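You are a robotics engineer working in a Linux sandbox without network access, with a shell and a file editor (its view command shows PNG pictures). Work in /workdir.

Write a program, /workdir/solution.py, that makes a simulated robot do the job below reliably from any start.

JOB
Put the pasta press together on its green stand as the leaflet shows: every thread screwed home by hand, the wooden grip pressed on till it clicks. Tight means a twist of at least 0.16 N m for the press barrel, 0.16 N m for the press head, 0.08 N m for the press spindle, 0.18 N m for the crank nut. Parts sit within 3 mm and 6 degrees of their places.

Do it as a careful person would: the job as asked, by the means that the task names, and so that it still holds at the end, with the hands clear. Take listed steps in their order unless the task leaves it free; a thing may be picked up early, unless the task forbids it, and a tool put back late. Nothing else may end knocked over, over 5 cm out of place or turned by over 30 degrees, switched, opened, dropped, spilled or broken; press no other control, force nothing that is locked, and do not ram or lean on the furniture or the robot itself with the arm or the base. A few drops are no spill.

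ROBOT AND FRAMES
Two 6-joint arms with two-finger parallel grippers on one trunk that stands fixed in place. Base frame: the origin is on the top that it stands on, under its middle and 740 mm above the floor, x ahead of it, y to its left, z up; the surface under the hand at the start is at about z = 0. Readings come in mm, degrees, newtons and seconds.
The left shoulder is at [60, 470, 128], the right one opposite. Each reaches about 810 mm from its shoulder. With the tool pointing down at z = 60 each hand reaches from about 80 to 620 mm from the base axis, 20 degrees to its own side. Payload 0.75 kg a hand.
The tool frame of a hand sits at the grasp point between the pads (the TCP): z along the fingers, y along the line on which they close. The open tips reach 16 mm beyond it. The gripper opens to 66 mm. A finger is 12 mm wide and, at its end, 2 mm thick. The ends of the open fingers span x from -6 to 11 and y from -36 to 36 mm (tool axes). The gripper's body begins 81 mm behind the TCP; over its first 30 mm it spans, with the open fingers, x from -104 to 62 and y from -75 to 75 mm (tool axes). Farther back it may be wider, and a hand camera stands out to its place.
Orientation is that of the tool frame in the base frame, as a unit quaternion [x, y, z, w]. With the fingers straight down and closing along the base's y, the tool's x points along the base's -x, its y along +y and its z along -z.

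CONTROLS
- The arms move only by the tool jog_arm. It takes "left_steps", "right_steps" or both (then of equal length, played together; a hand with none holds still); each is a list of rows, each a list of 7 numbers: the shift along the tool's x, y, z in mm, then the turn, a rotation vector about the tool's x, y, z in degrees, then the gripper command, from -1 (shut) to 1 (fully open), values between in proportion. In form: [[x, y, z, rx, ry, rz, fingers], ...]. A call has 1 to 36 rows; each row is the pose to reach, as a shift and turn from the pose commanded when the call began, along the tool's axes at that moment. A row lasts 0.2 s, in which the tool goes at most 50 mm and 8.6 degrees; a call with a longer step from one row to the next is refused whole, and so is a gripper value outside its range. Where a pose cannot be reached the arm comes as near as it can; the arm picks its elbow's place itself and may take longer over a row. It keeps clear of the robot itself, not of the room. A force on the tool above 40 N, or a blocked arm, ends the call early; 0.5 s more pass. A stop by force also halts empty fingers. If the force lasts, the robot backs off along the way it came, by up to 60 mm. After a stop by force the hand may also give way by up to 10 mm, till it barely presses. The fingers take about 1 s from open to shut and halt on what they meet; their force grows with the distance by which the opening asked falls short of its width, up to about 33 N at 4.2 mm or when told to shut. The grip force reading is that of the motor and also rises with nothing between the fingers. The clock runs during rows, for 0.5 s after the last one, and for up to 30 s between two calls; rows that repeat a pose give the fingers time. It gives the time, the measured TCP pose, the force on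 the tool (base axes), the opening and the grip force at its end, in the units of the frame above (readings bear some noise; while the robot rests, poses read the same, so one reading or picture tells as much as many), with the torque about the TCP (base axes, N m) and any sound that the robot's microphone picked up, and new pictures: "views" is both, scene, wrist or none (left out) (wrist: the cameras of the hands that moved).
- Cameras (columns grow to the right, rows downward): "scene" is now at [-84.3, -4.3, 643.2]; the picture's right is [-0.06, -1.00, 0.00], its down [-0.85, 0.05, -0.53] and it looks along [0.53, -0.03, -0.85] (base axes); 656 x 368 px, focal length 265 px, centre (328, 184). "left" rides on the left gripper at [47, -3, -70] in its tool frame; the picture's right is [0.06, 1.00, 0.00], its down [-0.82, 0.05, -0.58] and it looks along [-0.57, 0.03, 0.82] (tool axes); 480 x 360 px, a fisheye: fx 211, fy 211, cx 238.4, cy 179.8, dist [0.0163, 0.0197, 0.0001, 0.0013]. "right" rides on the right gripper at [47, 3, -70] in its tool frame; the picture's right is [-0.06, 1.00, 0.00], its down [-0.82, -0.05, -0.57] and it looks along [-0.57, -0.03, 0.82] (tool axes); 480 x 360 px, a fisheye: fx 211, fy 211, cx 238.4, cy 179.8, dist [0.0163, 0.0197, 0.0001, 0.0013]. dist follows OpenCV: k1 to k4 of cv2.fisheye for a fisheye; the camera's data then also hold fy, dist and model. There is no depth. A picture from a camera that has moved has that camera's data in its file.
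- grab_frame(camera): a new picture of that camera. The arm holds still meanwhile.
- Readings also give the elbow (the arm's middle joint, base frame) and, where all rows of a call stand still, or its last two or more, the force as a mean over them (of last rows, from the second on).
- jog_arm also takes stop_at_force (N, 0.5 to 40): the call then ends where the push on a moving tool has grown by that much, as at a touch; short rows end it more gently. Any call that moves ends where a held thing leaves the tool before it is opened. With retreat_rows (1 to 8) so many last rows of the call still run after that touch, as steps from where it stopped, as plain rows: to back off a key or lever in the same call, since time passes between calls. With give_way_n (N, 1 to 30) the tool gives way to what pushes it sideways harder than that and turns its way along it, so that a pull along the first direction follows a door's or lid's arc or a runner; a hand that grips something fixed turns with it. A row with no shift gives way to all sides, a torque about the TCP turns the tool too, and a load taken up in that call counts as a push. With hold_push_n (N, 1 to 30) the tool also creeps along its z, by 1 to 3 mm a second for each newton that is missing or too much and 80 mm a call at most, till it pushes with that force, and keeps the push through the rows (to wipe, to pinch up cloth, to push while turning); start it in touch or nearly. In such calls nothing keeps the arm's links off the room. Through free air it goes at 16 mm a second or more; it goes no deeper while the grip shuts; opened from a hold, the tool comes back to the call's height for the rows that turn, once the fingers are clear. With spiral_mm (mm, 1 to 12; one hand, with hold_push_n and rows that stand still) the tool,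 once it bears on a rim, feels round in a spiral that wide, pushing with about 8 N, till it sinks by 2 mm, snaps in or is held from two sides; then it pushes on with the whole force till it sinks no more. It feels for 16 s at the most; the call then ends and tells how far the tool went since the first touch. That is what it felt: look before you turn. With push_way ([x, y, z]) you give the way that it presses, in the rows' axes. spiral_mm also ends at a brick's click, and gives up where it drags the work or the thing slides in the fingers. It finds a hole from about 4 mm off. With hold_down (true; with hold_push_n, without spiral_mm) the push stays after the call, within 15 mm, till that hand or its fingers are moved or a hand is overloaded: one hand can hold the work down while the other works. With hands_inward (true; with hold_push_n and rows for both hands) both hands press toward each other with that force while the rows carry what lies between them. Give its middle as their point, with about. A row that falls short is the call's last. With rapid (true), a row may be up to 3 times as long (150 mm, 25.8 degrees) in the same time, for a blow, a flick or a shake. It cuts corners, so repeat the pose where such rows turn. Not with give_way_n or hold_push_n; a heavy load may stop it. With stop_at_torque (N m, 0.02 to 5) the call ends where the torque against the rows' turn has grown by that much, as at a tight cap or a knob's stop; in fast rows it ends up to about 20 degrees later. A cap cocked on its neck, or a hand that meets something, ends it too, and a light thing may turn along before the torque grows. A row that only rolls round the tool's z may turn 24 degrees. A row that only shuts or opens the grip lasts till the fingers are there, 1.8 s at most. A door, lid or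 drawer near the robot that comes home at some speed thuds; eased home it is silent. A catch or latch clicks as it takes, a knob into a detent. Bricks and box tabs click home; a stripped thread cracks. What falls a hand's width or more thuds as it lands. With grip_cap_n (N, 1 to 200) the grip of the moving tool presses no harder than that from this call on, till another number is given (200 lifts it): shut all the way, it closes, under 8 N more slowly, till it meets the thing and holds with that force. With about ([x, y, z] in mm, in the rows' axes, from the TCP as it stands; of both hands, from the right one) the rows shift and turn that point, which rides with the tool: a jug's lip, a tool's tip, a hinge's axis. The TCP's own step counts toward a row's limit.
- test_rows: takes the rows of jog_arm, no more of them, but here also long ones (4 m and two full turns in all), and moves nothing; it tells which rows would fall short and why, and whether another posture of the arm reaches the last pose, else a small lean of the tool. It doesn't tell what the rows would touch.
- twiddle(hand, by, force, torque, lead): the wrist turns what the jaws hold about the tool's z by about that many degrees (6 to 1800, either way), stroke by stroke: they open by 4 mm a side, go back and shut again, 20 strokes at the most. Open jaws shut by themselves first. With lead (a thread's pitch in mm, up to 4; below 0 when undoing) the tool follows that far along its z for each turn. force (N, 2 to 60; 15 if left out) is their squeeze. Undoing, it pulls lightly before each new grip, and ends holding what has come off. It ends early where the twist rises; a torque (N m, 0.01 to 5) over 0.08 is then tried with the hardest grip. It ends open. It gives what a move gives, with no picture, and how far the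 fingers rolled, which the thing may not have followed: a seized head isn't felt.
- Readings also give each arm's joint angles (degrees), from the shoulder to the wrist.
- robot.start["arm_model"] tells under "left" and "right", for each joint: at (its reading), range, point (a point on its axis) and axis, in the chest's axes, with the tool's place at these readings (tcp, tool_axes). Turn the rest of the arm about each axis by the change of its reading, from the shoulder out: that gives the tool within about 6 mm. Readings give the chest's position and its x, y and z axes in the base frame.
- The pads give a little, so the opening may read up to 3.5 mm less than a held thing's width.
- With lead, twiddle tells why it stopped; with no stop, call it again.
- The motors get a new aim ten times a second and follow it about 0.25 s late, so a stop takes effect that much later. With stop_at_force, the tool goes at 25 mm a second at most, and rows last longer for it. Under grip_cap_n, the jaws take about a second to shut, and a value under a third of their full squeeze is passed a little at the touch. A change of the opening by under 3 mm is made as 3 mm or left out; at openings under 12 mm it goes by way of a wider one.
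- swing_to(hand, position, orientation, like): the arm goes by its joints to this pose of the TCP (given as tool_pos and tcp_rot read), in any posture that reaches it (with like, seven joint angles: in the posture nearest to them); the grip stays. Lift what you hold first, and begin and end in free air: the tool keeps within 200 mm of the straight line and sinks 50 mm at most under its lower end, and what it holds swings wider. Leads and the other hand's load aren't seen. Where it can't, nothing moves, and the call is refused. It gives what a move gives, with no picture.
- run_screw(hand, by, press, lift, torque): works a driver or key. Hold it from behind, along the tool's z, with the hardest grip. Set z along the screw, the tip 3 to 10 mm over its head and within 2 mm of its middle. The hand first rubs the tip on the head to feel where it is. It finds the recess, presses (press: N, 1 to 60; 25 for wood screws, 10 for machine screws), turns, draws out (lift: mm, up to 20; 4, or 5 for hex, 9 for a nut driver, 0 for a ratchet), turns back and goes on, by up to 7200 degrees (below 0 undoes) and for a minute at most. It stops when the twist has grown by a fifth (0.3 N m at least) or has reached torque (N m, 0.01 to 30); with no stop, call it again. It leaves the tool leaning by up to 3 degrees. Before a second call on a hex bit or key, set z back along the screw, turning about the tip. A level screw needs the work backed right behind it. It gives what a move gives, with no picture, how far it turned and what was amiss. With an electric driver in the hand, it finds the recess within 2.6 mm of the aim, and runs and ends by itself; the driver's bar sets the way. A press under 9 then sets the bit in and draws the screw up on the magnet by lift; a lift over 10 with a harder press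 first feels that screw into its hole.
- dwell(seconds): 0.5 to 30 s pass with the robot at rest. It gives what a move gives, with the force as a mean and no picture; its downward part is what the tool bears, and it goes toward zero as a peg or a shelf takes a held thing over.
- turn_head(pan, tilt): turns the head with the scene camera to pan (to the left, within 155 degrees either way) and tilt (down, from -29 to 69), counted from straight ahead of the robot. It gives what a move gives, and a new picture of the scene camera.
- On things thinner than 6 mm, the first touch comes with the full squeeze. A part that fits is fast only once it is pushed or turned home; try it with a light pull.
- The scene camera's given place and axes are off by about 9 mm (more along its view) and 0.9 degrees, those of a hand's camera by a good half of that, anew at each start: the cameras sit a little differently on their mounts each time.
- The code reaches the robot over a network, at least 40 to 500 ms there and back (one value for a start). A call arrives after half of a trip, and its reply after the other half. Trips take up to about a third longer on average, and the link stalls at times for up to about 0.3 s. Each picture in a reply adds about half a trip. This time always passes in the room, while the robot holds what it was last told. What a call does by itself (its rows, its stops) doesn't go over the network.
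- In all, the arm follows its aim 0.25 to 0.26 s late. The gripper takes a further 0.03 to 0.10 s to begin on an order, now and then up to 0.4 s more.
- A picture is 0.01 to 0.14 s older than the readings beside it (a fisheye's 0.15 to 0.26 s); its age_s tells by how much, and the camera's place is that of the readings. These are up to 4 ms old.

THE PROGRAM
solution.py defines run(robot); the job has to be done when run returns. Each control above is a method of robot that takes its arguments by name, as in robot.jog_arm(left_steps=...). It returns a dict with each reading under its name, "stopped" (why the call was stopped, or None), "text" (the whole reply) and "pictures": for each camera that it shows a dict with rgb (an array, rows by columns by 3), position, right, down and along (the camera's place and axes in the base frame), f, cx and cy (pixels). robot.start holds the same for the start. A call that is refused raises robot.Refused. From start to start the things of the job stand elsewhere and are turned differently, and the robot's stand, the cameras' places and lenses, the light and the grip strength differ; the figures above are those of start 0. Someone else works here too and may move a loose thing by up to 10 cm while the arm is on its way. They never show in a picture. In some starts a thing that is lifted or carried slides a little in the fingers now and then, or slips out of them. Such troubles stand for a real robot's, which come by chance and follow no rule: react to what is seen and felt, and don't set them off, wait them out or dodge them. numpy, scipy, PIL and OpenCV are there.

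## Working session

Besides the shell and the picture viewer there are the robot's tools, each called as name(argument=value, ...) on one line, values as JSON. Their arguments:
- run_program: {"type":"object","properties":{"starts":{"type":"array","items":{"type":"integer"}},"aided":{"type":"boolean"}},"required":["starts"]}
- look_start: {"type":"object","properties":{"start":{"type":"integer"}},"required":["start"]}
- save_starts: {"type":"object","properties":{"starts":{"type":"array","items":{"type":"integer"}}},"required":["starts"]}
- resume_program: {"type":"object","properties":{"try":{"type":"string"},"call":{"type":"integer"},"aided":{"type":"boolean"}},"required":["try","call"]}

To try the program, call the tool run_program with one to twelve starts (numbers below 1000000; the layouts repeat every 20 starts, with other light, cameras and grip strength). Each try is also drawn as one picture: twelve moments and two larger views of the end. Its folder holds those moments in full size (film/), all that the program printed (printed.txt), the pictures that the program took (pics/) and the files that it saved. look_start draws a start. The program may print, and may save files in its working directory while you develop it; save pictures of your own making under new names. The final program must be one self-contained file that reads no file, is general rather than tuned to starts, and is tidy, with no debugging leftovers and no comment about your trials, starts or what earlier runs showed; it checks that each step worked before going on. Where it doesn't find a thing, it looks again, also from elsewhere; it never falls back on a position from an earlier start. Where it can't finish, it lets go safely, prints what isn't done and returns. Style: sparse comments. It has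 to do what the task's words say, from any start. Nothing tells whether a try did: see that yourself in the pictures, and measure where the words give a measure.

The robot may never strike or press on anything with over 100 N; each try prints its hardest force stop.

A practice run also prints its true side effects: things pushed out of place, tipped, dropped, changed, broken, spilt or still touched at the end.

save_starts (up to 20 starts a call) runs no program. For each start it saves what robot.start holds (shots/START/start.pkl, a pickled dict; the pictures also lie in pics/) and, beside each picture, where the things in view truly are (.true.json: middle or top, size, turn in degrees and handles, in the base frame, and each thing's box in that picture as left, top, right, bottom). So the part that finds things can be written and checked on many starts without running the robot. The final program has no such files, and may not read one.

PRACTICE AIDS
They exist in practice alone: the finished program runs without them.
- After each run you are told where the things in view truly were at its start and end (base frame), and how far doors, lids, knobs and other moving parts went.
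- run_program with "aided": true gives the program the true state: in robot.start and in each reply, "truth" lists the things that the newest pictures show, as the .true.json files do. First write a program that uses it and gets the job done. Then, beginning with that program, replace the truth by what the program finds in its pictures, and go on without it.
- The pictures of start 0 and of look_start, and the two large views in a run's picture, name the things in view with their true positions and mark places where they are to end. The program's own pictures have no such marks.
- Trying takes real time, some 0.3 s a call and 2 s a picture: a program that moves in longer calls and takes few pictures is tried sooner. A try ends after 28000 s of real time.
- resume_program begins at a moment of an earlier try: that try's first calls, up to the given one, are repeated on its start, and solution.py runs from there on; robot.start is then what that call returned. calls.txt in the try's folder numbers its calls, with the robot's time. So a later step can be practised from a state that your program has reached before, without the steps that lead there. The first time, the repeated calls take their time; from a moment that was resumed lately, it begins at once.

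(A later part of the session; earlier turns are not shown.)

```bash
cd /workdir; cat dev/m1_geometry.py dev/m2_shapes.py
```

```text
from collections import namedtuple
from contextlib import suppress
from functools import lru_cache
from itertools import product

import cv2
import numpy as np
from scipy.optimize import least_squares
from scipy.spatial import ConvexHull
from scipy.spatial.transform import Rotation

DEG = np.pi / 180
UP = np.array([0.0, 0.0, 1.0])


# ---------------------------------------------------------------- poses and kinematics

def unit(v):
    return v / np.maximum(np.linalg.norm(v, axis=-1, keepdims=True), 1e-9)


def wrap(angle, period=2 * np.pi):
    return (angle + period / 2) % period - period / 2


def rx(a):
    c, s = np.cos(a), np.sin(a)
    return np.array([[1, 0, 0], [0, c, -s], [0, s, c]])


def ry(a):
    c, s = np.cos(a), np.sin(a)
    return np.array([[c, 0, s], [0, 1, 0], [-s, 0, c]])


def rz(a):
    c, s = np.cos(a), np.sin(a)
    return np.array([[c, -s, 0], [s, c, 0], [0, 0, 1]])


def rotation(vector):
    return cv2.Rodrigues(np.array(vector, float))[0]


def frame(p=(0, 0, 0), R=np.eye(3)):
    T = np.eye(4)
    T[:3, :3], T[:3, 3] = R, p
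    return T


def inv(T):
    return frame(-T[:3, :3].T @ T[:3, 3], T[:3, :3].T)


def carry(T, X):
    return np.asarray(X, float) @ T[:3, :3].T + T[:3, 3]


def shifted(T, by):
    return frame(T[:3, 3] + by, T[:3, :3])


def backed(T, by):
    return shifted(T, -by * T[:3, 2])


def nudged(T, twist):
    """T shifted and turned about its own origin, in the outer frame's axes."""
    return frame(T[:3, 3] + twist[:3], rotation(twist[3:]) @ T[:3, :3])


def between(A, B):
    """The twist that nudges A into B."""
    return np.r_[B[:3, 3] - A[:3, 3], Rotation.from_matrix(B[:3, :3] @ A[:3, :3].T).as_rotvec()]


def spun(T, centre, angle):
    """T turned about the vertical through centre."""
    return frame(centre + rz(angle) @ (T[:3, 3] - centre), rz(angle) @ T[:3, :3])


def yaw_of(T):
    return np.arctan2(T[1, 0] - T[0, 1], T[0, 0] + T[1, 1])


def tilt_of(T):
    return np.arccos(np.clip(T[2, 2], -1, 1))


def pointing(azimuth, lean):
    """Fingers down, their tips leaning toward the azimuth."""
    return rz(azimuth) @ ry(np.pi - lean)


SIDE = {'left': 1.0, 'right': -1.0}
UPPER_ARM, FOREARM, HAND, BEND = 305.94, 300.0, 199.75, 11.31 * DEG
JOINT_LOW = np.array([-170, -95, 28, -165, 18, -168]) * DEG
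JOINT_HIGH = np.array([170, 65, 160, 165, 121, 168]) * DEG


def shoulder(hand):
    return np.array([60.0, 470.0 * SIDE[hand], 128.0])


class Linkage:
    """An arm's kinematics, in its usual elbow-up posture."""

    def __init__(self, hand, shift=0.0):
        self.mirror, self.base = -SIDE[hand], shoulder(hand) + shift

    def chain(self, q):
        """The tool's pose, a point on each joint's axis, and the axes."""
        m, base = self.mirror, self.base
        turret = rz(m * q[0])
        elbow = base + turret @ ry(q[1] + BEND)[:, 2] * UPPER_ARM
        fore = turret @ ry(q[1] + q[2]) @ rz(m * q[3])
        wrist = elbow + fore[:, 2] * FOREARM
        R = fore @ ry(q[4]) @ rz(m * q[5])
        axes = np.array([m * UP, turret[:, 1], turret[:, 1], m * fore[:, 2], fore[:, 1], m * R[:, 2]])
        return frame(wrist + R[:, 2] * HAND, R), np.array([base, base, elbow, elbow, wrist, wrist]), axes

    def forward(self, q):
        return self.chain(q)[0]

    def inverse(self, T):
        m, d = self.mirror, T[:3, 3] - T[:3, 2] * HAND - self.base
        c = np.clip((d @ d - UPPER_ARM ** 2 - FOREARM ** 2) / (2 * UPPER_ARM * FOREARM), -1, 1)
        bend, azimuth = np.arccos(c), np.arctan2(d[1], d[0])
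        rise = np.arctan2(np.hypot(d[0], d[1]), d[2]) - np.arctan2(FOREARM * np.sin(bend), UPPER_ARM + FOREARM * c)
        M = (rz(azimuth) @ ry(rise + bend)).T @ T[:3, :3]
        return np.array([m * azimuth, rise - BEND, bend + BEND, m * np.arctan2(M[1, 2], M[0, 2]),
                         np.arccos(np.clip(M[2, 2], -1, 1)), m * np.arctan2(M[2, 1], -M[2, 0])])


def leeway(q):
    """How far the joints are from the ends of their useful range."""
    return np.minimum(q - JOINT_LOW, JOINT_HIGH - q).min()
from m1_geometry import *


# ---------------------------------------------------------------- shapes, for seeing and for keeping clear

def stretch(a, b, out, step):
    n = max(1, int(np.linalg.norm(b - a) / step))
    return a + (b - a) * ((np.arange(n) + 0.5) / n)[:, None], np.tile(unit(b - a), (n, 1)), np.tile(out, (n, 1))


def circle(x, y, r, z, step):
    a = np.linspace(0, 2 * np.pi, max(10, int(2 * np.pi * r / step)), endpoint=False)
    out = np.stack([np.cos(a), np.sin(a), 0 * a], 1)
    return out * r + [x, y, z], np.stack([-out[:, 1], out[:, 0], 0 * a], 1), out


class Hull:
    def __init__(self, corners):
        corners = np.array(corners, float)
        hull = ConvexHull(corners)
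        N = hull.equations[:, :3]
        self.planes, self.faces = np.unique(hull.equations.round(6), axis=0), corners[hull.simplices]
        self.edges = [(*corners[np.delete(hull.simplices[i], k)], N[i], N[j])
                      for i, near in enumerate(hull.neighbors) for k, j in enumerate(near)
                      if j > i and N[i] @ N[j] < 0.999]

    def enter(self, eye, rays):
        rate, gap = rays @ self.planes[:, :3].T, -(self.planes[:, :3] @ eye + self.planes[:, 3])
        t = gap / np.where(np.abs(rate) < 1e-9, 1e-9, rate)
        first, last = np.where(rate < 0, t, 0).max(1), np.where(rate >= 0, t, np.inf).min(1)
        return np.where((first <= last) & (last > 0), first, np.inf)

    def outline(self, eye, step):
        for a, b, m, n in self.edges:
            if (m @ (eye - a) > 0) != (n @ (eye - a) > 0):
                yield stretch(a, b, m + n, step)

    def distance(self, X):
        return (X @ self.planes[:, :3].T + self.planes[:, 3]).max(1)

    def points(self, step):
        found = []
        for face in self.faces:
            a, b, c = np.roll(face, -1 - np.argmax(np.linalg.norm(face - np.roll(face, 1, 0), axis=1)), 0)
            n, m = (int(np.linalg.norm(v - a) / step) + 1 for v in (b, c))
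            found += [a + (b - a) * i / n + (c - a) * j / m
                      for i in range(n + 1) for j in range(m + 1) if i * m + j * n <= n * m]
        return np.array(found)


class Cone:
    def __init__(self, r0, z0, r1, z1, x=0):
        self.r0, self.z0, self.r1, self.z1, self.x = r0, z0, r1, z1, x
        self.slope = (r1 - r0) / (z1 - z0)

    def radius(self, z):
        return self.r0 + self.slope * (z - self.z0)

    def enter(self, eye, rays):
        dz = np.where(np.abs(rays[:, 2]) < 1e-9, 1e-9, rays[:, 2])
        first, last = np.sort([(self.z0 - eye[2]) / dz, (self.z1 - eye[2]) / dz], axis=0)
        first = np.maximum(first, 0)
        x, y, r = eye[0] - self.x, eye[1], self.radius(eye[2])
        A = rays[:, 0] ** 2 + rays[:, 1] ** 2 - (self.slope * dz) ** 2 + 1e-12
        B = x * rays[:, 0] + y * rays[:, 1] - r * self.slope * dz
        C = x * x + y * y - r * r
        root = B * B - A * C
        side = np.where(root >= 0, (-B - np.sqrt(np.abs(root))) / A, np.inf)
        t = np.where(A * first ** 2 + 2 * B * first + C <= 0, first, side)
        return np.where((t >= first) & (t <= last), t, np.inf)

    def outline(self, eye, step):
        for r, z, cap in ((self.r0, self.z0, -1), (self.r1, self.z1, 1)):
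            X, along, out = circle(self.x, 0, r, z, step)
            side = unit(out - self.slope * UP)
            keep = (((eye - X) * side).sum(1) > 0) != (cap * (eye[2] - z) > 0)
            yield X[keep], along[keep], side[keep] + cap * UP
        x, y = eye[0] - self.x, eye[1]
        ratio = self.radius(eye[2]) / max(np.hypot(x, y), 1e-9)
        if abs(ratio) < 1:
            for a in np.arctan2(y, x) + np.arccos(ratio) * np.array([-1, 1]):
                out = np.array([np.cos(a), np.sin(a), 0])
                yield stretch(out * self.r0 + [self.x, 0, self.z0], out * self.r1 + [self.x, 0, self.z1],
                              out - self.slope * UP, step)

    def distance(self, X):
        side = np.hypot(X[:, 0] - self.x, X[:, 1]) - self.radius(np.clip(X[:, 2], self.z0, self.z1))
        end = np.maximum(self.z0 - X[:, 2], X[:, 2] - self.z1)
        return np.where((side > 0) & (end > 0), np.hypot(side, end), np.maximum(side, end))

    def points(self, step):
        heights = np.linspace(self.z0, self.z1, int((self.z1 - self.z0) / step) + 2)
        return np.vstack([circle(self.x, 0, self.radius(z), z, step)[0] for z in heights])


def turned(*profile):
    return [Cone(*a, *b) for a, b in zip(profile, profile[1:]) if b[1] > a[1]]


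def box(x0, x1, y0, y1, z0, z1):
    return Hull([(x, y, z) for x in (x0, x1) for y in (y0, y1) for z in (z0, z1)])


class Shape:
    """Convex pieces, with rings and lines drawn on them. Blind pieces hide things but show no edges."""

    def __init__(self, pieces, rings=(), lines=(), blind=(), step=18):
        self.pieces, self.rings, self.lines = list(pieces), rings, lines
        self.solids = self.pieces + list(blind)
        self.cloud = np.unique(np.vstack([piece.points(step) for piece in self.solids]).round(1), axis=0)
        self.middle = (self.cloud.min(0) + self.cloud.max(0)) / 2
        self.size = np.linalg.norm(self.cloud - self.middle, axis=1).max() + 1

    def enter(self, eye, rays):
        return np.min([piece.enter(eye, rays) for piece in self.solids], axis=0)

    def distance(self, X):
        return np.min([piece.distance(X) for piece in self.solids], axis=0)

    def outline(self, eye, step):
        """Visible edge points, their directions, their outward normals, and which lie on the silhouette."""
        rims = [s for piece in self.pieces for s in piece.outline(eye, step)]
        marks = [circle(*ring, step) for ring in self.rings]
        marks += [stretch(np.array(a, float), np.array(b, float), np.ones(3), step) for a, b in self.lines]
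        X, along, out = (np.concatenate(a) for a in zip(*rims, *marks))
        drawn = np.arange(len(X)) >= sum(len(s[0]) for s in rims)
        normal = unit(np.cross(X - eye, along))
        normal *= np.where((normal * out).sum(1) < 0, -1, 1)[:, None]
        far = np.linalg.norm(X - eye, axis=1)
        behind = self.enter(eye, unit(X + np.where(drawn[:, None], 0, 0.4) * normal - eye))
        keep = behind > far + np.where(drawn, -1, 8)
        return X[keep], along[keep], normal[keep], np.isinf(behind[keep])


def fingertips(gap):
    """The fingers' edges near their tips, as the hand's own camera sees them."""
    trace = np.array([(13.8, 13.4, -10), (8.8, 1.2, 15.9), (8.8, 0, 15.9), (-1.25, 0, 15.9), (-10.3, 2.5, -10)])
    sides = [(trace + [0, gap / 2, 0]) * [1, side, 1] for side in (-1, 1)]
    return Shape([], lines=[(t[i], t[i + 1]) for t in sides for i in (0, 2, 3)], blind=[box(-1, 1, -1, 1, -1, 1)])


@lru_cache(None)
def fingers(gap):
    tip, middle = (16.3, (-1.7, 9.2), (-0.3, 1.7)), (-10, (-11, 14.3), (2, 13.9))
    root, rail = (-45, (-28, 22), (4, 28)), (-76, (-34, 24), (4, 30))
    return Shape([Hull([(x, side * (gap / 2 + y), z) for z, xs, ys in sections for x in xs for y in ys])
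                  for side in (-1, 1) for sections in ((tip, middle), (middle, root), (root, rail))], step=14)


GRIPPER = Shape([box(-34, 34, -77, 77, -105, -75), box(-37, 28, -36, 36, -215, -105),
                 box(-117, -34, -32, 32, -130, -95), box(34, 64, -12, 12, -92, -66)], step=24)


def corners(half, z):
    return [(half, half, z), (-half, half, z), (-half, -half, z), (half, -half, z)]


def loop(points):
    return list(zip(points, points[1:] + points[:1]))


CRANK_THROW = 76.3
SQUARE = Shape([], blind=[box(-5.25, 5.25, -5.25, 5.25, 59, 70), Cone(3.9, 70, 3.9, 84.3)],
               lines=loop(corners(5.25, 59)) + loop(corners(5.25, 70)) + list(zip(corners(5.25, 59), corners(5.25, 70))))
SHAPES = {
    'die': Shape(turned((19.9, 0), (20.65, 0.7), (20.65, 15.3), (19.9, 16))),
    'barrel': Shape(turned((29.7, 0), (29.7, 12.5), (22.6, 29.2), (22.6, 55.7), (23.2, 55.7), (23.2, 85),
                           (23.3, 85), (23.3, 104.7))),
    'piston': Shape(turned((17.7, 0), (18.7, 1), (18.7, 61), (17.7, 62))),
    'head': Shape(turned((28, 0), (28.7, 0.7), (28.7, 18.7), (25.5, 21.1), (13.1, 21.1), (13.1, 33.8)),
                  rings=[(0, 0, 7.9, 33.8)]),
    'spindle': Shape(turned((5.6, 0), (6.6, 1.5), (6.6, 40.4), (12.5, 40.4), (12.5, 57.8), (11.6, 58.7))
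                     + turned((3.8, 70.3), (3.8, 83.8), (3.2, 84.6)), blind=turned((7.2, 58.7), (7.2, 70.3))),
    'crank': Shape([Cone(14.9, 0, 14.9, 12), Cone(3.8, 9, 3.8, 34, x=CRANK_THROW),
                    Hull([(x, y * side, z) for x, y in ((0, 8.9), (85.5, 8.9), (88, 6.4)) for side in (-1, 1) for z in (0, 9)])],
                   lines=loop(corners(6.1, 12))),
    'nut': Shape(turned((11.7, 0), (12.7, 1), (12.7, 13), (11.7, 14)), rings=[(0, 0, 3.6, 14)]),
    'grip': Shape(turned((8.3, 0), (9.6, 15), (12.2, 34.4), (11.8, 45.5), (8.2, 52))),
    'holder': Shape(turned((30.6, 0), (31.6, 1), (31.6, 31), (30.6, 32)), rings=[(0, 0, 7.4, 32)]),
    'stand': Shape([box(-59.05, 59.05, -86.9, 86.9, 0, 10.2), Cone(25.4, 82.4, 25.4, 94), Cone(40, 68.2, 40, 82.4),
                    box(-18.6, 18.6, 53.5, 68.8, 10.2, 81), box(-18.6, 18.6, -68.8, -53.5, 10.2, 81)],
                   rings=[(x, y, 7, 12.4) for x in (-46.15, 46.15) for y in (-74.15, 74.15)],
                   blind=[box(-15, 15, -60, 60, 68.2, 82.4)]),
    'leaflet': Shape([Hull([(x + dx, y, z) for x, z in ((0, 0), (135, 265)) for dx in (0, 3) for y in (-210, 210)])]),
    'mast': Shape([Cone(58, 0, 58, 50), Hull([(x + dx, y, z) for x, z in ((0, 0), (-70, 640))
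                                              for dx in (-30, 30) for y in (-30, 30)])]),
    'column': Shape(turned((31, 0), (31, 200), (16, 200), (16, 260))),
    'forearm': Shape(turned((38, 0), (38, FOREARM)), step=60),
    'foot': Shape(turned((110, 0), (110, 25), (70, 25), (70, 170))),
}
SHAPES['bridge'] = Shape(SHAPES['stand'].solids[1:])


@lru_cache(None)
def at_rest(name, pitch, roll=0):
    """A thing's pose when it is turned by these degrees and touches the table, its middle over the origin."""
    shape, R = SHAPES[name], ry(pitch * DEG) @ rx(roll * DEG)
    lowest = min((piece.points(4) @ R[2]).min() for piece in shape.solids)
    return frame((*-(R @ shape.middle)[:2], -lowest), R)
```

```bash
cd /workdir; cat dev/m3_vision.py
```

```text
from m2_shapes import *


# ---------------------------------------------------------------- pictures

def sample(image, uv):
    flat = np.asarray(uv, np.float32).reshape(len(uv), -1, 2)
    found = cv2.remap(image, flat[..., 0], flat[..., 1], cv2.INTER_LINEAR, borderMode=cv2.BORDER_REPLICATE)
    return found.reshape(*uv.shape[:-1], -1)


class View:
    """A picture of a hand's camera, placed by the arm's calibration."""

    def __init__(self, arm, picture):
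        self.arm, self.rgb, self.q, self.gap = arm, picture['rgb'], arm.read_joints, arm.gap
        self.focal = np.array([picture['f'], picture['fy']])
        self.centre = np.array([picture['cx'], picture['cy']])
        self.bend = np.array([*picture['dist'][::-1], 1.0])
        self.fingers = fingers(round(self.gap))
        r, g, b = np.moveaxis(self.rgb.astype(np.float32) / 130, 2, 0)
        self.features = np.dstack([(r + g + b) / 3, 1.6 * (r - g), 0.8 * (r + g) - 1.6 * b])
        self.place()
        self.load = [(SHAPES[arm.held], self.tool @ inv(arm.grasp))] if arm.held else []
        self.masks = colours(self)

    def place(self):
        self.tool = self.arm.links.forward(self.q + self.arm.errors[:6])
        self.pose = self.tool @ nudged(self.arm.mount, self.arm.errors[6:12])
        self.eye = self.pose[:3, 3]

    def project(self, X):
        v = (np.asarray(X, float) - self.eye) @ self.pose[:3, :3]
        r = np.maximum(np.hypot(v[..., 0], v[..., 1]), 1e-9)
        angle = np.arctan2(r, v[..., 2])
        return v[..., :2] * (angle * np.polyval(self.bend, angle ** 2) / r)[..., None] * self.focal + self.centre

    def rays(self, uv):
        m = (np.asarray(uv, float) - self.centre) / self.focal
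        angle = r = np.maximum(np.hypot(m[..., 0], m[..., 1]), 1e-9)
        for _ in range(8):
            angle = r / np.polyval(self.bend, angle ** 2)
        return np.concatenate([m * (np.sin(angle) / r)[..., None], np.cos(angle)[..., None]], -1) @ self.pose[:3, :3].T

    def point_at(self, uv, z):
        rays = self.rays(uv)
        return self.eye + rays * (z - self.eye[2]) / np.minimum(rays[..., 2:], -1e-3)

    def inside(self, uv):
        corner = np.array(self.rgb.shape[1::-1])
        return ((uv > 3) & (uv < corner - 4)).all(-1) & (np.linalg.norm(uv - self.centre, axis=-1) < 222)

    def depth(self, rays, bodies):
        """How far each ray runs before it meets one of the (shape, pose) bodies."""
        depth = np.full(len(rays), np.inf)
        for shape, T in bodies:
            to = carry(T, shape.middle) - self.eye
            near = rays @ to > np.sqrt(to @ to - shape.size ** 2) if to @ to > shape.size ** 2 else depth > 0
            if near.any():
                depth[near] = np.minimum(depth[near], shape.enter(carry(inv(T), self.eye), rays[near] @ T[:3, :3]))
        return depth

    def free(self, bodies):
        """A mask of the pixels that show neither the fingers, nor their load, nor these bodies."""
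        height, width = self.rgb.shape[:2]
        grid = np.dstack(np.meshgrid(np.arange(1.5, width, 4), np.arange(1.5, height, 4)))
        uv = grid.reshape(-1, 2)
        free = self.inside(uv) & np.isinf(self.depth(self.rays(uv), [*bodies, *self.load, (self.fingers, self.tool)]))
        return cv2.resize(free.reshape(grid.shape[:2]).astype(np.float32), (width, height))

    def step(self, shape, T, spacing=3.2):
        return spacing * np.linalg.norm(carry(T, shape.middle) - self.eye) / self.focal[0]

    def contour(self, shape, T, others, spacing=3.2):
        """The edges that this view shows of a body: points, pixels moved per mm, pixels, normals, silhouette."""
        X, along, out, outer = shape.outline(carry(inv(T), self.eye), self.step(shape, T, spacing))
        X, along, out = carry(T, X), along @ T[:3, :3].T, out @ T[:3, :3].T
        uv, far = self.project(X), np.linalg.norm(X - self.eye, axis=1)
        keep = self.inside(uv)
        for side in (-1, 1):
            keep &= self.depth(unit(X + side * out * far[:, None] / 130 - self.eye), others) > far - 1 + 3 * (side > 0)
        normal = unit(self.project(X + 0.1 * along) - uv)[:, ::-1] * [1, -1]
        gain = ((self.project(X + 0.1 * out) - uv) * normal).sum(1)[:, None] * 10
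        return X[keep], (out * np.abs(gain))[keep], uv[keep], (normal * np.sign(gain))[keep], outer[keep]

    def edges(self, uv, normal, reach):
        """Offsets and weights of the edges found along each normal."""
        s = np.arange(-reach - 1, reach + 1.01, 0.5)
        across = (normal[:, ::-1] * [1, -1])[:, None, None] * np.array([-1.3, 0, 1.3])[:, None]
        f = sample(self.features, uv[:, None, None] + s[:, None, None] * normal[:, None, None] + across).mean(2)
        slope = np.linalg.norm(f[:, 3:-1] - f[:, 1:-3], axis=2)
        a, b, c = slope[:, :-2], slope[:, 1:-1], slope[:, 2:]
        offset = s[3:-3] + 0.25 * np.clip((c - a) / np.maximum(2 * b - a - c, 1e-6), -1, 1)
        weight = b ** 3 / (b ** 2 + 0.05 ** 2) / np.maximum(slope.max(1, keepdims=True), 1e-6)
        return offset, weight * ((b >= a) & (b > c))


def spread(shift, turn, axes=np.eye(3), about=(0, 0, 0)):
    """Columns of twists that say how far a pose may be off: mm along the axes, degrees about them through a point."""
    basis = np.zeros((6, 6))
    basis[:3, :3], basis[3:, 3:] = axes * shift, axes * turn * DEG
    basis[:3, 3:] = np.cross(about, basis[3:, 3:].T).T
    return basis


class Fit:
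    """A body's pose, fitted to the edges in a view or a list of views, from a guess with a given spread."""

    def __init__(self, views, shape, guess, basis, others=(), reach=6, hidden=True):
        self.views = views if isinstance(views, list) else [views]
        self.view, self.camera, self.shape, self.pose = self.views[0], self.views[0].pose, shape, guess
        self.hiding = {view: list(others) + [(view.fingers, view.tool)] * hidden for view in self.views}
        self.score, self.count, self.covariance, self.surprise = 0.0, 0, basis @ basis.T, np.inf
        x = np.zeros(basis.shape[1])
        for span in [r for r in (24, 12, 6) if r <= reach] + [3, 3]:
            found = [(X, gain, *view.edges(uv, normal, span))
                     for view, (X, gain, uv, normal, _) in self.contours() if len(X) >= 8]
            if not found:
                return
            X, gain, offset, weight = map(np.concatenate, zip(*found))
            J = np.hstack([gain, np.cross(X - self.pose[:3, 3], gain)]) @ basis
            step = np.zeros(len(x))
            for width in span * np.array([0.55, 0.42, 0.33, 0.27]):
                p = weight * np.exp(-0.5 * ((offset - (J @ step)[:, None]) / width) ** 2)
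                total = p.sum(1)
                trust = total / (total + 0.08) / width ** 2 / 3
                H = (J.T * trust) @ J + np.eye(len(x))
                step = np.linalg.solve(H, (J.T * trust) @ ((p * offset).sum(1) / np.maximum(total, 1e-9)) - x)
            x += step
            self.pose = nudged(guess, basis @ x)
        self.score, self.count = np.minimum(total * 1.5, 1).mean(), len(X)
        self.covariance, self.surprise = basis @ np.linalg.solve(H, basis.T), np.linalg.norm(x)

    def contours(self):
        return [(view, view.contour(self.shape, self.pose, self.hiding[view])) for view in self.views]


def fuse(fits):
    """The mean pose of several fits, each trusted where it is sure."""
    floor = spread(0.5, 0.2)
    weights = [np.linalg.inv(fit.covariance + floor @ floor) for fit in fits]
    pull = sum(w @ between(fits[0].pose, fit.pose) for w, fit in zip(weights, fits))
    return nudged(fits[0].pose, np.linalg.solve(sum(weights), pull))


# ---------------------------------------------------------------- finding things

# Each loose thing's colour, and the ways it comes to rest, as pitch or (pitch, roll): the usual one first.
LOOSE = {
    'die': ('copper', [(0,), (90,)]),
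    'barrel': ('brass', [(94,), (0,), (180,)]),
    'piston': ('blue', [(0,), (90,)]),
    'head': ('brass', [(0,), (90,), (134,), (180,)]),
    'spindle': ('steel', [(90,)]),
    'crank': ('red', [(0,), (6, 90), (6, -90), (-14, 180)]),
    'nut': ('brass', [(0,), (90,)]),
    'grip': ('brown', [(83.6,), (0,), (180,)]),
    'holder': ('wood', [(0,)]),
}


def over_table(X):
    return (np.abs(X[..., :2] - [320, 0]) < [400, 600]).all(-1)


def colours(view):
    """Masks of the colours of the job's things, judged against the table's colour."""
    f = np.log(cv2.GaussianBlur(view.rgb, (0, 0), 0.7).astype(np.float32) + 6)
    light, red, blue = f.mean(2), f[..., 0] - f[..., 1], f[..., 2] - f[..., 1]
    grid = np.dstack(np.meshgrid(np.arange(0, f.shape[1], 6), np.arange(0, f.shape[0], 6))).reshape(-1, 2)
    ground = view.inside(grid) & over_table(view.point_at(grid, 0))
    u, v = grid[ground if ground.sum() > 200 else view.inside(grid)].T
    table = light[v, u] >= np.percentile(light[v, u], 70)
    light, red, blue = (c - np.median(c[v[table], u[table]]) for c in (light, red, blue))
    slope = [cv2.Sobel(light, cv2.CV_32F, *order, scale=1 / 8) for order in ((1, 0), (0, 1))]
    shine = cv2.morphologyEx(light, cv2.MORPH_TOPHAT, cv2.getStructuringElement(cv2.MORPH_ELLIPSE, (9, 9)))
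    glint = (np.hypot(*[s - cv2.medianBlur(s, 5) for s in slope]) / 0.057 + shine / 0.34) ** 2
    coppery = (red > 0.33) & (red > -0.6 * blue) | (red > 0.12) & (view.rgb[..., 0] > 244)
    plain = (np.abs(red) < 0.2) & (blue > -0.25)
    return {
        'brass': (blue < -0.36) & (red > 0.0) & (red < -0.6 * blue) & (light > -1.9),
        'copper': coppery & (blue < -0.15) & (red < -2.2 * blue) & (light > -1.3),
        'red': (red > 0.45) & (red > -2.5 * blue),
        'blue': (blue > 0.25) & (red < -0.15) & (light > -1.7),
        'brown': (red > 0.15) & (red < 0.7) & (blue < 0.03) & (red > -1.0 * blue) & (light < -0.5),
        'wood': (red > 0.07) & (red < 0.35) & (blue < -0.08) & (blue > -0.42) & (light > -1.1),
        'green': (red < -0.12) & (blue < 0.12) & (light < -0.4),
        'steel': glint / (glint + 1) * plain,
    }


def patches(mask, least=12):
    """Pixel coordinates of each patch in a mask."""
    mask = cv2.morphologyEx(mask.astype(np.uint8), cv2.MORPH_OPEN, np.ones((3, 3)))
    count, labels, stats, _ = cv2.connectedComponentsWithStats(cv2.morphologyEx(mask, cv2.MORPH_CLOSE, np.ones((3, 3))))
    return [np.argwhere(labels == i)[:, ::-1] for i in range(1, count) if stats[i, cv2.CC_STAT_AREA] >= least]


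def share(view, colour, uv):
    """The share of these pixels that show a colour."""
    uv = uv[view.inside(uv)]
    return sample(view.masks[colour].astype(np.float32), uv).mean() if len(uv) else 0.0


def spot_stand(view):
    """The best fit of the stand round a brass ring on green, in a view that may be off by degrees."""
    fits = []
    for patch in patches(view.masks['brass'], 30):
        ring = view.point_at(patch, 90)
        centre = (ring.min(0) + ring.max(0)) / 2
        if not 38 < np.ptp(ring, axis=0).max() < 80 or not over_table(centre):
            continue
        if share(view, 'green', view.project(circle(*centre[:2], 34, 82, 8)[0])) < 0.45:
            continue
        for yaw in np.array([0, 15, -15, 30, -30, 45, -45, 60, -60, 75, -75, 90]) * DEG:
            fits.append(Fit(view, SHAPES['stand'], frame(centre * [1, 1, 0], rz(yaw)), spread(10, (4, 4, 6)), reach=12))
            if fits[-1].score > 0.7:
                break
    return max(fits, key=lambda fit: fit.score * min(1, fit.count / 150), default=None)


def spot_leaflet(views, others):
    """The leaflet's pose: a search for its pale face before a darker ground, then a fit of its edges."""
    grid = np.stack(np.meshgrid(np.arange(380, 660, 12.0), np.arange(-330, 331, 12.0), np.arange(-20, 21, 5) * DEG), -1)
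    grid = grid.reshape(-1, 3)
    edge = [(y, 1.0, 0, 1) for y in np.linspace(-190, 190, 7)]
    edge += [(210 * side, t, side, 0) for side in (-1, 1) for t in (0.5, 0.7, 0.9)]
    votes = np.zeros(len(grid))
    for view in views:
        grey = np.log(cv2.GaussianBlur(view.features[..., 0], (0, 0), 1.5) + 0.05)
        free = view.free(others)
        shades = []
        for out in (-9, 9):
            x, y, z = np.transpose([(135 * (t + up * out / 297), y + side * out, 265 * (t + up * out / 297))
                                    for y, t, side, up in edge])
            c, s = np.cos(grid[:, 2:]), np.sin(grid[:, 2:])
            uv = view.project(np.stack([grid[:, :1] + c * x - s * y, grid[:, 1:2] + s * x + c * y, z + 0 * c], -1))
            shades.append(np.where(sample(free, uv)[..., 0] > 0.99, sample(grey, uv)[..., 0], np.nan))
        votes += np.nansum(np.clip(shades[0] - shades[1], 0, 0.5) - 0.2, axis=1)
    x, y, yaw = grid[np.argmax(votes)]
    pose = frame((x, y, 0), rz(yaw))
    for reach in (12, 6):
        fits = [Fit(view, SHAPES['leaflet'], pose, spread((8, 8, 0.5), (0.2, 0.5, 3)), others, reach) for view in views]
        fits = [fit for fit in fits if fit.score > 0.6]
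        if sum(fit.count for fit in fits) < 150:
            return None
        pose = fuse(fits)
    return pose


def likeness(name, fit):
    """How well a fit's edges and colours match a thing, and how much of the thing is in view."""
    colour, contrasts, counts, whole = LOOSE[name][0], [], [], 0
    for view, (_, _, uv, normal, outer) in fit.contours():
        whole += len(fit.shape.outline(carry(inv(fit.pose), view.eye), view.step(fit.shape, fit.pose))[0])
        uv, normal = uv[outer], normal[outer]
        contrasts.append(share(view, colour, uv - 2.5 * normal) - share(view, colour, uv + 3 * normal))
        counts.append(len(uv))
    if sum(counts) < 6:
        return 0.0, 0.0
    return fit.score * np.clip(0.4 + np.average(contrasts, weights=counts), 0, 1), fit.count / whole


def blots(view, name, free, height, least=0.9):
    """Where patches of a thing's colour and size meet a level, each as points."""
    for patch in patches(view.masks[LOOSE[name][0]] & (free > 0.5)):
        ground = view.point_at(patch, height)
        far = np.linalg.norm(ground.mean(0) - view.eye)
        width = np.linalg.norm(np.ptp(patch, axis=0)) * far / view.focal[0]
        if over_table(ground.mean(0)) and far < 560 and least < width / SHAPES[name].size < 3.2:
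            yield ground


def spot(view, name, others, free):
    """Fits of a thing, resting the usual way, at the patches of its colour, with their likeness."""
    shape, rest, found = SHAPES[name], at_rest(name, *LOOSE[name][1][0]), []
    for ground in blots(view, name, free, 6 if name == 'crank' else carry(rest, shape.middle)[2]):
        centre, long = ground.mean(0), np.linalg.eigh(np.cov(ground[:, :2].T))[1][:, 1]
        for yaw in np.arctan2(long[1], long[0]) + np.array([0, np.pi] if rest[2, 2] < 1 or name == 'crank' else [0]):
            guess = frame(centre * [1, 1, 0], rz(yaw)) @ rest
            fit = Fit(view, shape, guess, spread((6, 6, 0.7), (0.2, 0.2, 10), about=centre - guess[:3, 3]), others,
                      reach=12 if np.linalg.norm(centre - view.eye) < 260 else 6)
            like, part = likeness(name, fit)
            found.append((like * min(1, part + 0.25), fit))
    return found


def spot_anyhow(views, name, others, place, slope):
    """The likeness and pose of a thing that lies in any way on a place, from close views.
    The slope tells how far aside its middle is for each mm of its height."""
    shape, found = SHAPES[name], [(0.0, None)]
    for way in LOOSE[name][1] + [(25,)] * (name in ('die', 'head', 'nut')):
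        rest, plain = at_rest(name, *way), name != 'crank' and way[0] % 180 == 0
        for yaw in np.arange(0, 1 if plain else 360, 20 if shape.size > 40 else 30) * DEG:
            guess = frame(place + slope * carry(rest, shape.middle)[2], rz(yaw)) @ rest
            for slack in (1, 0.5):
                basis = spread(slack * np.array([7, 7, 2]), slack * np.array([7, 7, 12]), about=guess[:3, :3] @ shape.middle)
                fit = Fit(views, shape, guess, basis, others, reach=12 * slack)
                like, part = likeness(name, fit)
                lowest = carry(fit.pose, shape.cloud)[:, 2].min() - place[2]
                afloat = np.interp(lowest, (-8, -3, 4, 20), (0, 1, 1, 0.8))
                found.append((like * min(1, part + 0.5) * afloat, fit.pose))
                if like < 0.4:
                    break
                guess = fit.pose
    return max(found, key=lambda result: result[0])


def spot_spindle(views, others, floor, centre, half, yaws, cell=2.0):
    """The spindle mirrors the table, so it is found by its glints, in a map drawn from all views."""
    def correlate(image, template):
        return cv2.matchTemplate(image.astype(np.float32), template.astype(np.float32), cv2.TM_CCORR)

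    xs, ys = (middle + np.arange(-side - 52, side + 52.1, cell) for middle, side in zip(centre, half))
    ground = np.dstack(np.meshgrid(xs, ys, 12.5))
    ground[..., 2] += floor(ground)
    chart, weights = 0, 0.01
    for view in views:
        uv, far = view.project(ground), np.linalg.norm(ground - view.eye, axis=2)
        free = sample(cv2.erode(view.free(others), np.ones((7, 7))), uv)[..., 0] * view.inside(uv)
        weight = free * (250 * (view.eye[2] - 12.5) / far ** 2) ** 4
        glints = cv2.GaussianBlur(view.masks['steel'], (0, 0), 0.8 * view.focal[0] / far.min())
        chart, weights = chart + weight * sample(glints, uv)[..., 0], weights + weight
    chart = chart / weights
    x, y = np.meshgrid(*[np.arange(-52, 52.1, cell)] * 2)
    best = (0.0, frame())
    for yaw in yaws:
        pose = frame(R=rz(yaw) @ ry(np.pi / 2)) @ frame((0, 0, -42))
        local = carry(inv(pose), np.stack([x, y, 0 * x], -1).reshape(-1, 3))
        gap = SHAPES['spindle'].distance(local)
        look = np.interp(gap, [-2, 2, 7], [1, 0.25, 0]) * np.interp(local[:, 2], [38, 42, 70, 74], [1, 0.7, 0.7, 0.5])
        look, near = look.reshape(x.shape), gap.reshape(x.shape) < 14
        look = (look - look[near].mean()) * near
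        power = correlate(chart ** 2, near) - correlate(chart, near) ** 2 / near.sum()
        match = correlate(chart, look / np.linalg.norm(look)) / np.sqrt(np.maximum(power, 0) + 0.06 ** 2 * near.sum())
        j, i = np.unravel_index(match.argmax(), match.shape)
        if match[j, i] > best[0]:
            best = (match[j, i], shifted(pose, (xs[i] + 52, ys[j] + 52, 12.5)))
    return best[0], shifted(best[1], floor(carry(best[1], (0, 0, 50))) * UP)


def square_yaw(sightings):
    """The turn of the spindle's square, from the sharpness of its edges in several (view, spindle's place)."""
    yaws, shifts = np.arange(0, 90, 1.5) * DEG, np.dstack(np.meshgrid(*[np.arange(-1.5, 1.6, 0.5)] * 2)).reshape(-1, 1, 2)
    votes = np.zeros(len(yaws))
    for view, place in sightings:
        for i, yaw in enumerate(yaws):
            _, _, uv, normal, _ = view.contour(SQUARE, frame(place, rz(yaw)), [(view.fingers, view.tool)], 1.3)
            sides = [sample(view.features, uv + shifts + side * normal)[..., 0] for side in (-0.7, 0.7)]
            votes[i] += np.sqrt(np.abs(sides[0] - sides[1])).mean(1).max()
    peak = np.maximum(votes - np.percentile(votes, 75), 0)
    return np.angle(peak @ np.exp(4j * yaws)) / 4


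# ---------------------------------------------------------------- calibration

# Likely sizes of an arm's errors: joint offsets, the camera mount's shift and turn, the base's shift.
ERROR_SIZE = np.r_[np.array([0.8, 0.5, 0.5, 2.5, 2.5, 2.5]) * DEG, 5, 5, 5, np.full(3, 0.5 * DEG), 8, 6, 1.5]


def calibrate(arms, stand, stand_fits, tip_fits):
    """Solves for each arm's errors, and returns the stand's pose."""
    def sighting(fit, shift, turn):
        noise = spread(shift, turn, about=fit.camera[:3, 3] - fit.pose[:3, 3])
        weight = np.linalg.inv(np.linalg.cholesky(fit.covariance + noise @ noise.T))
        return fit.view, fit.camera, fit.pose, weight

    def unpack(x):
        errors = {arm: x[3 + 15 * i:18 + 15 * i] * ERROR_SIZE for i, arm in enumerate(arms)}
        return errors, nudged(stand, np.array([x[0] * 30, x[1] * 30, 0, 0, 0, x[2] * 0.1]))

    def misfit(x):
        errors, place = unpack(x)
        mounts = {arm: inv(nudged(arm.mount, errors[arm][6:12])) for arm in arms}
        out = [x]
        for view, camera, seen, weight in stands:
            tool = Linkage(view.arm.hand, errors[view.arm][12:]).forward(view.q + errors[view.arm][:6])
            out.append(weight @ between(seen, camera @ mounts[view.arm] @ inv(tool) @ place))
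        for view, camera, seen, weight in tips:
            out.append(weight @ between(seen, camera @ mounts[view.arm]))
        return np.concatenate(out)

    stands, tips = [sighting(fit, 0.4, 0.09) for fit in stand_fits], [sighting(fit, 0.2, 0.1) for fit in tip_fits]
    start = np.concatenate([np.zeros(3)] + [arm.errors / ERROR_SIZE for arm in arms])
    errors, place = unpack(least_squares(misfit, start, loss='soft_l1', f_scale=2, max_nfev=12).x)
    for arm in arms:
        arm.correct(errors[arm])
    return place
```

```bash
cd /workdir; cat dev/m4_motion.py
```

```text
from m3_vision import *


# ---------------------------------------------------------------- motion

class Trouble(Exception):
    """A step did not go as planned."""


class Room:
    """Where things are believed to be."""

    def __init__(self):
        self.poses, self.last_seen, self.heard = {}, {}, ''
        self.walls = np.array([680.0, 590.0])
        self.fixtures = [(SHAPES['mast'], frame())] + [(SHAPES['foot'], frame(shoulder(h) * [1, 1, 0])) for h in SIDE]

    def bodies(self, skip=()):
        return self.fixtures + [(SHAPES[name], T) for name, T in self.poses.items() if name not in skip]

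    def cover(self, skip=()):
        """The bodies that hide whatever lies on a floor."""
        return self.bodies(['stand', 'holder', *skip]) + [(SHAPES['bridge'], self.poses['stand'])]

    def floor(self, X):
        """The height of the table, the stand's plate or the holder under these points."""
        plate = (np.abs(carry(inv(self.poses['stand']), X)[..., :2]) < [59, 87]).all(-1)
        holder = 'holder' in self.poses and np.linalg.norm((X - self.poses['holder'][:3, 3])[..., :2], axis=-1) < 31
        return 10.2 * plate + 32.0 * holder

    def forget(self, name):
        self.last_seen[name] = carry(self.poses.pop(name), SHAPES[name].middle)

    def clearance(self, X, skip=(), table=True, most=40, extra=()):
        least = min(X[:, 2].min(), *(self.walls - np.abs(X[:, :2]).max(0)), most) if table else most
        low, high = X.min(0), X.max(0)
        for shape, T in [*self.bodies(skip), *extra]:
            middle = carry(T, shape.middle)
            if np.linalg.norm(middle - np.clip(middle, low, high)) < shape.size + least:
                near = X[((X - middle) ** 2).sum(1) < (shape.size + max(least, 0)) ** 2]
                if len(near):
                    least = min(least, shape.distance(carry(inv(T), near)).min())
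        return least


OPEN = 66.0
SAG = np.array([0, 0.95, 0.48, 0, 0, 0]) * DEG
FRICTION = np.array([0.15, 0.6, 0.4, 0.18, 0.18, 0.18]) * DEG
NIMBLE = np.array([0.4, 0, 0, 1, 1, 0])
TWISTY = np.array([0.1, 0.1, 0.1, 0.6, 0.6, 1])
STILL = np.eye(4)


def slide(A, B, step, turn=6.0):
    """Poses along the straight way from A to B, without A."""
    twist = between(A, B)
    n = int(max(np.linalg.norm(twist[:3]) / step, np.linalg.norm(twist[3:]) / DEG / turn)) + 1
    return [nudged(A, twist * i / n) for i in range(1, n + 1)]


class Arm:
    """One arm. Poses are true ones; joint errors, sag and friction are made up for in the commands."""

    def __init__(self, robot, room, hand):
        self.robot, self.room, self.hand, self.other = robot, room, hand, None
        self.nominal, self.links = Linkage(hand), Linkage(hand)
        self.errors, self.trim, self.way = np.zeros(15), np.zeros(6), np.zeros(6)
        self.opening, self.view, self.parked = OPEN, None, False
        self.held, self.grasp, self.width = None, None, 0.0
        self.note(robot.start)
        picture = robot.start['pictures'][hand]
        axes = Rotation.from_matrix(np.transpose([picture['right'], picture['down'], picture['along']]))
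        self.mount = inv(self.read_pose) @ frame(picture['position'], axes.as_matrix())
        self.aim = self.read_joints
        self.command = self.nominal.forward(self.aim - 0.7 * self.lag(self.aim))

    def correct(self, errors):
        self.aim = self.aim + errors[:6] - self.errors[:6]
        self.errors, self.links = errors, Linkage(self.hand, errors[12:])

    def note(self, reply):
        h = self.hand
        self.read_pose = frame(reply[h + '_tool_pos'], Rotation.from_quat(reply[h + '_tcp_rot']).as_matrix())
        self.read_joints, self.gap = self.nominal.inverse(self.read_pose), reply[h + '_finger_gap']
        self.force = np.array(reply.get(h + '_mean force', reply[h + '_contact_force']))
        self.torque, self.stopped = np.array(reply[h + '_wrist_torque']), reply.get('stopped')
        self.text = reply.get('text', '')
        self.room.heard += f" {reply.get('heard') or ''}"

    @property
    def joints(self):
        return self.read_joints + self.errors[:6]

    @property
    def tool(self):
        return self.links.forward(self.joints)

    @property
    def target(self):
        return self.links.forward(self.aim)

    @property
    def load(self):
        """The pose of the held part."""
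        return self.tool @ inv(self.grasp)

    @property
    def foot(self):
        """The held part's origin in the tool's frame."""
        return inv(self.grasp)[:3, 3]

    def bodies(self, load=True):
        tool, at, _ = self.links.chain(self.joints)
        x, y, z = unit(at[4] - at[2])
        forearm = frame(at[2], pointing(np.arctan2(y, x), np.arccos(-z)))
        own = [(GRIPPER, tool), (fingers(round(self.gap)), tool), (SHAPES['forearm'], forearm)]
        return own + [(SHAPES[self.held], self.load)] if self.held and load else own

    def lag(self, q):
        """How far the joints come to rest from their command, by weight and by friction."""
        reach = np.linalg.norm((self.links.forward(q)[:3, 3] - shoulder(self.hand))[:2])
        return (SAG - FRICTION * self.way) * [1, reach / 450, 1, 1, 1, 1]

    def commanded(self, q):
        self.way = np.clip(self.way + (q - self.aim) / (0.1 * DEG), -1, 1)
        self.aim = q
        return self.nominal.forward(q - self.errors[:6] - self.lag(q) + self.trim)

    def play(self, path, opening=None, hold=0, look=False, **options):
        """Runs a path of joint vectors, one a row."""
        self.opening = self.opening if opening is None else opening
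        steps, last = [], self.command
        for q in list(path) + [path[-1] if len(path) else self.aim] * max(hold, 2 * look):
            steps += [(T, q, self.way) for T in slide(last, self.commanded(q), 49, 8.5)]
            last = steps[-1][0]
        for first in range(0, len(steps), 36):
            batch, start = steps[first:first + 36], self.command
            rows = [between(STILL, inv(start) @ T) / [1, 1, 1, DEG, DEG, DEG] for T, _, _ in batch]
            rows = [[*row.round(3).tolist(), float(2 * self.opening / OPEN - 1)] for row in rows]
            if look and first + 36 >= len(steps):
                options['views'] = 'wrist'
            reply = self.robot.jog_arm(**{self.hand + '_steps': rows}, **options)
            self.note(reply)
            self.command = batch[-1][0]
            if self.stopped:
                self.resume(start, batch)
                break
        if self.held and self.gap < 5:
            name, self.held = self.held, None
            self.room.last_seen[name] = self.tool[:3, 3]
            raise Trouble(f'the {name} slipped out of the fingers')
        if self.held and self.gap < self.width - 8:
            self.grasp, self.width = inv(shifted(self.load, -18 * UP)) @ self.tool, self.gap
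            raise Trouble(f'the {self.held} has slid far in the fingers')
        if look:
            self.look(reply.get('pictures'))

    def look(self, pictures=None):
        self.view = View(self, (pictures or self.robot.grab_frame(camera=self.hand)['pictures'])[self.hand])

    def resume(self, start, batch):
        """After a stop the command stands where the tool got to along the rows."""
        ways = [(T, q, way) for before, (after, q, way) in zip([start] + [step[0] for step in batch], batch)
                for T in slide(before, after, 0.5, 0.5)]
        self.command, _, self.way = min(ways, key=lambda step: np.linalg.norm(
            between(step[0], self.read_pose) * [1, 1, 1, 300, 300, 300]))
        if 'now the measured one' in self.text:
            self.command = self.read_pose
        self.aim = self.joints

    def follow(self, poses, **options):
        self.play([self.links.inverse(T) for T in poses], **options)

    def line(self, T, step=12.0, **options):
        self.follow(slide(self.target, T, step), **options)

    def grip(self, opening, **options):
        self.play([], opening, hold=max(1, options.pop('hold', 0)), **options)

    def cloud(self, opening=None):
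        parts = [GRIPPER.cloud, fingers(round(self.opening if opening is None else opening)).cloud]
        if self.held:
            parts.append(carry(inv(self.grasp), SHAPES[self.held].cloud))
        return np.vstack(parts)

    def clearance(self, path, cloud, extra=()):
        """The least distance of hand and forearm from the room's things along a path of joint vectors."""
        chains = [self.links.chain(q) for q in path]
        hand = np.vstack([carry(T, cloud) for T, _, _ in chains])
        links = np.vstack([np.linspace(at[2], at[4], 8) for _, at, _ in chains])
        return min(self.room.clearance(hand, extra=extra), self.room.clearance(links, most=78, extra=extra) - 38)

    def sweep(self, a, b, step=32.0):
        """Joint vectors from a to b, eased in and out, without a."""
        poses = [self.links.forward(q) for q in np.linspace(a, b, 7)]
        twists = np.array([between(A, B) for A, B in zip(poses, poses[1:])])
        rate = np.maximum(np.linalg.norm(twists[:, :3], axis=1) / step, np.linalg.norm(twists[:, 3:], axis=1) / DEG / 7.6)
        n = int(6 * rate.max()) + 1
        pace = np.cumsum([0.5] + [1] * (n - 1) + [0.5, 0.15])
        return [a + (b - a) * t for t in pace / pace[-1]]

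    def route(self, T, opening=None):
        """A path of joint vectors to T, round whatever is in the way, or None."""
        start, goal, other = self.aim, self.links.inverse(T), self.other.bodies()
        cloud = self.cloud(max(self.opening, opening or 0))
        ends = [(self.links.forward(q)[:3, 3], self.clearance([q], cloud, other)) for q in (start, goal)]

        def free(a, b, margin):
            for q in self.sweep(a, b, 12 + margin / 2):
                at = self.links.forward(q)[:3, 3]
                need = min(margin, *(room - 1 + margin / 80 * np.linalg.norm(at - end) for end, room in ends))
                if self.clearance([q], cloud, other) < need:
                    return False
            return True

        def aside(q, by, back=0, twist=0):
            pose = backed(shifted(self.links.forward(q), by), back)
            return np.clip(self.links.inverse(pose) + twist, JOINT_LOW, JOINT_HIGH)

        def joined(stops):
            return [q for a, b in zip(stops, stops[1:]) for q in self.sweep(a, b)]

        detours = [[]] + [stops for by in (50, 100, 170) for stops in (
            [aside((start + goal) / 2, by * UP)], [aside(goal, 0, by)], [aside(start, 0, by)],
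            [aside(start, by * UP), aside(goal, by * UP)])]
        for stops in detours:
            if all(free(a, b, 20) for a, b in zip([start] + stops, stops + [goal])):
                return joined([start, *stops, goal])

        # Grow random branches from both ends until two of them can be joined.
        rng, trees = np.random.default_rng(0), ([[start]], [[goal]])
        for turn in range(500):
            mine, theirs, margin = trees[turn % 2], trees[1 - turn % 2], 16 if turn < 150 else 9
            branch = mine[rng.integers(len(mine)) // rng.integers(1, 3)]
            q = aside(branch[-1], rng.normal((0, 0, 30), 40), rng.uniform(0, 50), rng.normal(0, 0.3, 6) * TWISTY)
            if free(branch[-1], q, margin):
                mine.append(branch + [q])
                near = min(theirs, key=lambda way: np.linalg.norm(way[-1] - q) + 0.2 * len(way))
                if free(q, near[-1], margin):
                    return joined((branch + [q] + near[::-1])[::-1 if turn % 2 else 1])
        return None

    def travel(self, T, **options):
        path = self.route(T, options.get('opening'))
        if path is None:
            raise Trouble(f'the {self.hand} arm has no free way')
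        self.trim, self.parked = np.zeros(6), False
        self.play(path, **options)
        if self.stopped or np.linalg.norm(between(self.tool, T)[:3]) > 25:
            raise Trouble(f'the {self.hand} arm was stopped on its way')
        self.aim = self.joints
        self.command = self.commanded(self.aim)

    def draw_back(self):
        """Moves up or back if that gives the hand more room."""
        def room(T):
            path = [self.links.inverse(pose) for pose in slide(self.tool, T, 15)]
            grazes = self.clearance(path, GRIPPER.cloud) < min(6, self.clearance([self.joints], GRIPPER.cloud) - 1)
            return -np.inf if grazes or leeway(path[-1]) < -5 * DEG else min(35, self.clearance(path[-1:], self.cloud()))

        best = max([self.tool, shifted(self.tool, 45 * UP), backed(self.tool, 35), shifted(self.tool, 20 * UP)], key=room)
        self.line(best, 6)

    def steer(self, point, by):
        """The change of base and wrist joints that shifts a point of the tool sideways."""
        tool, at, axes = self.links.chain(self.aim)
        J = np.cross(axes, carry(tool, point) - at).T[:2] * NIMBLE
        return J.T @ np.linalg.solve(J @ J.T + 100 * np.eye(2), by[:2]) * NIMBLE

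    def settle(self, T, point, across=1.0, height=2.0):
        """Corrects the command until a point of the tool is where it would be at T.
        Shoulder and elbow move in jerks, so the last bit is left to the other joints."""
        goal = self.links.inverse(T)
        for turn in range(7):
            miss = carry(T, point) - carry(self.tool, point)
            aside, tilt = np.linalg.norm(miss[:2]), np.linalg.norm(between(self.tool, T)[3:])
            rough = turn < 4 and (aside > 4 or abs(miss[2]) > height or tilt > 2 * DEG)
            if not rough and aside < across:
                break
            self.amend(0.8 * (goal - self.joints) if rough else 0.85 * self.steer(point, miss))
            self.trim, self.aim = self.trim + self.aim - goal, goal
            self.play([], hold=1)
        self.trim, self.aim = self.trim + self.aim - goal, goal

    def amend(self, change):
        self.way, self.trim = np.clip(self.way + change / (0.1 * DEG), -1, 1), self.trim + change

    def lower(self, T, point, step=1.8):
        """Sinks in short steps until a point of the tool is as low as it would be at T, steering it into line."""
        for _ in range(12):
            miss = carry(T, point) - carry(self.tool, point)
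            if miss[2] > -step / 2:
                break
            self.amend(0.7 * self.steer(point, miss))
            self.follow([shifted(self.target, -step * UP)])
```

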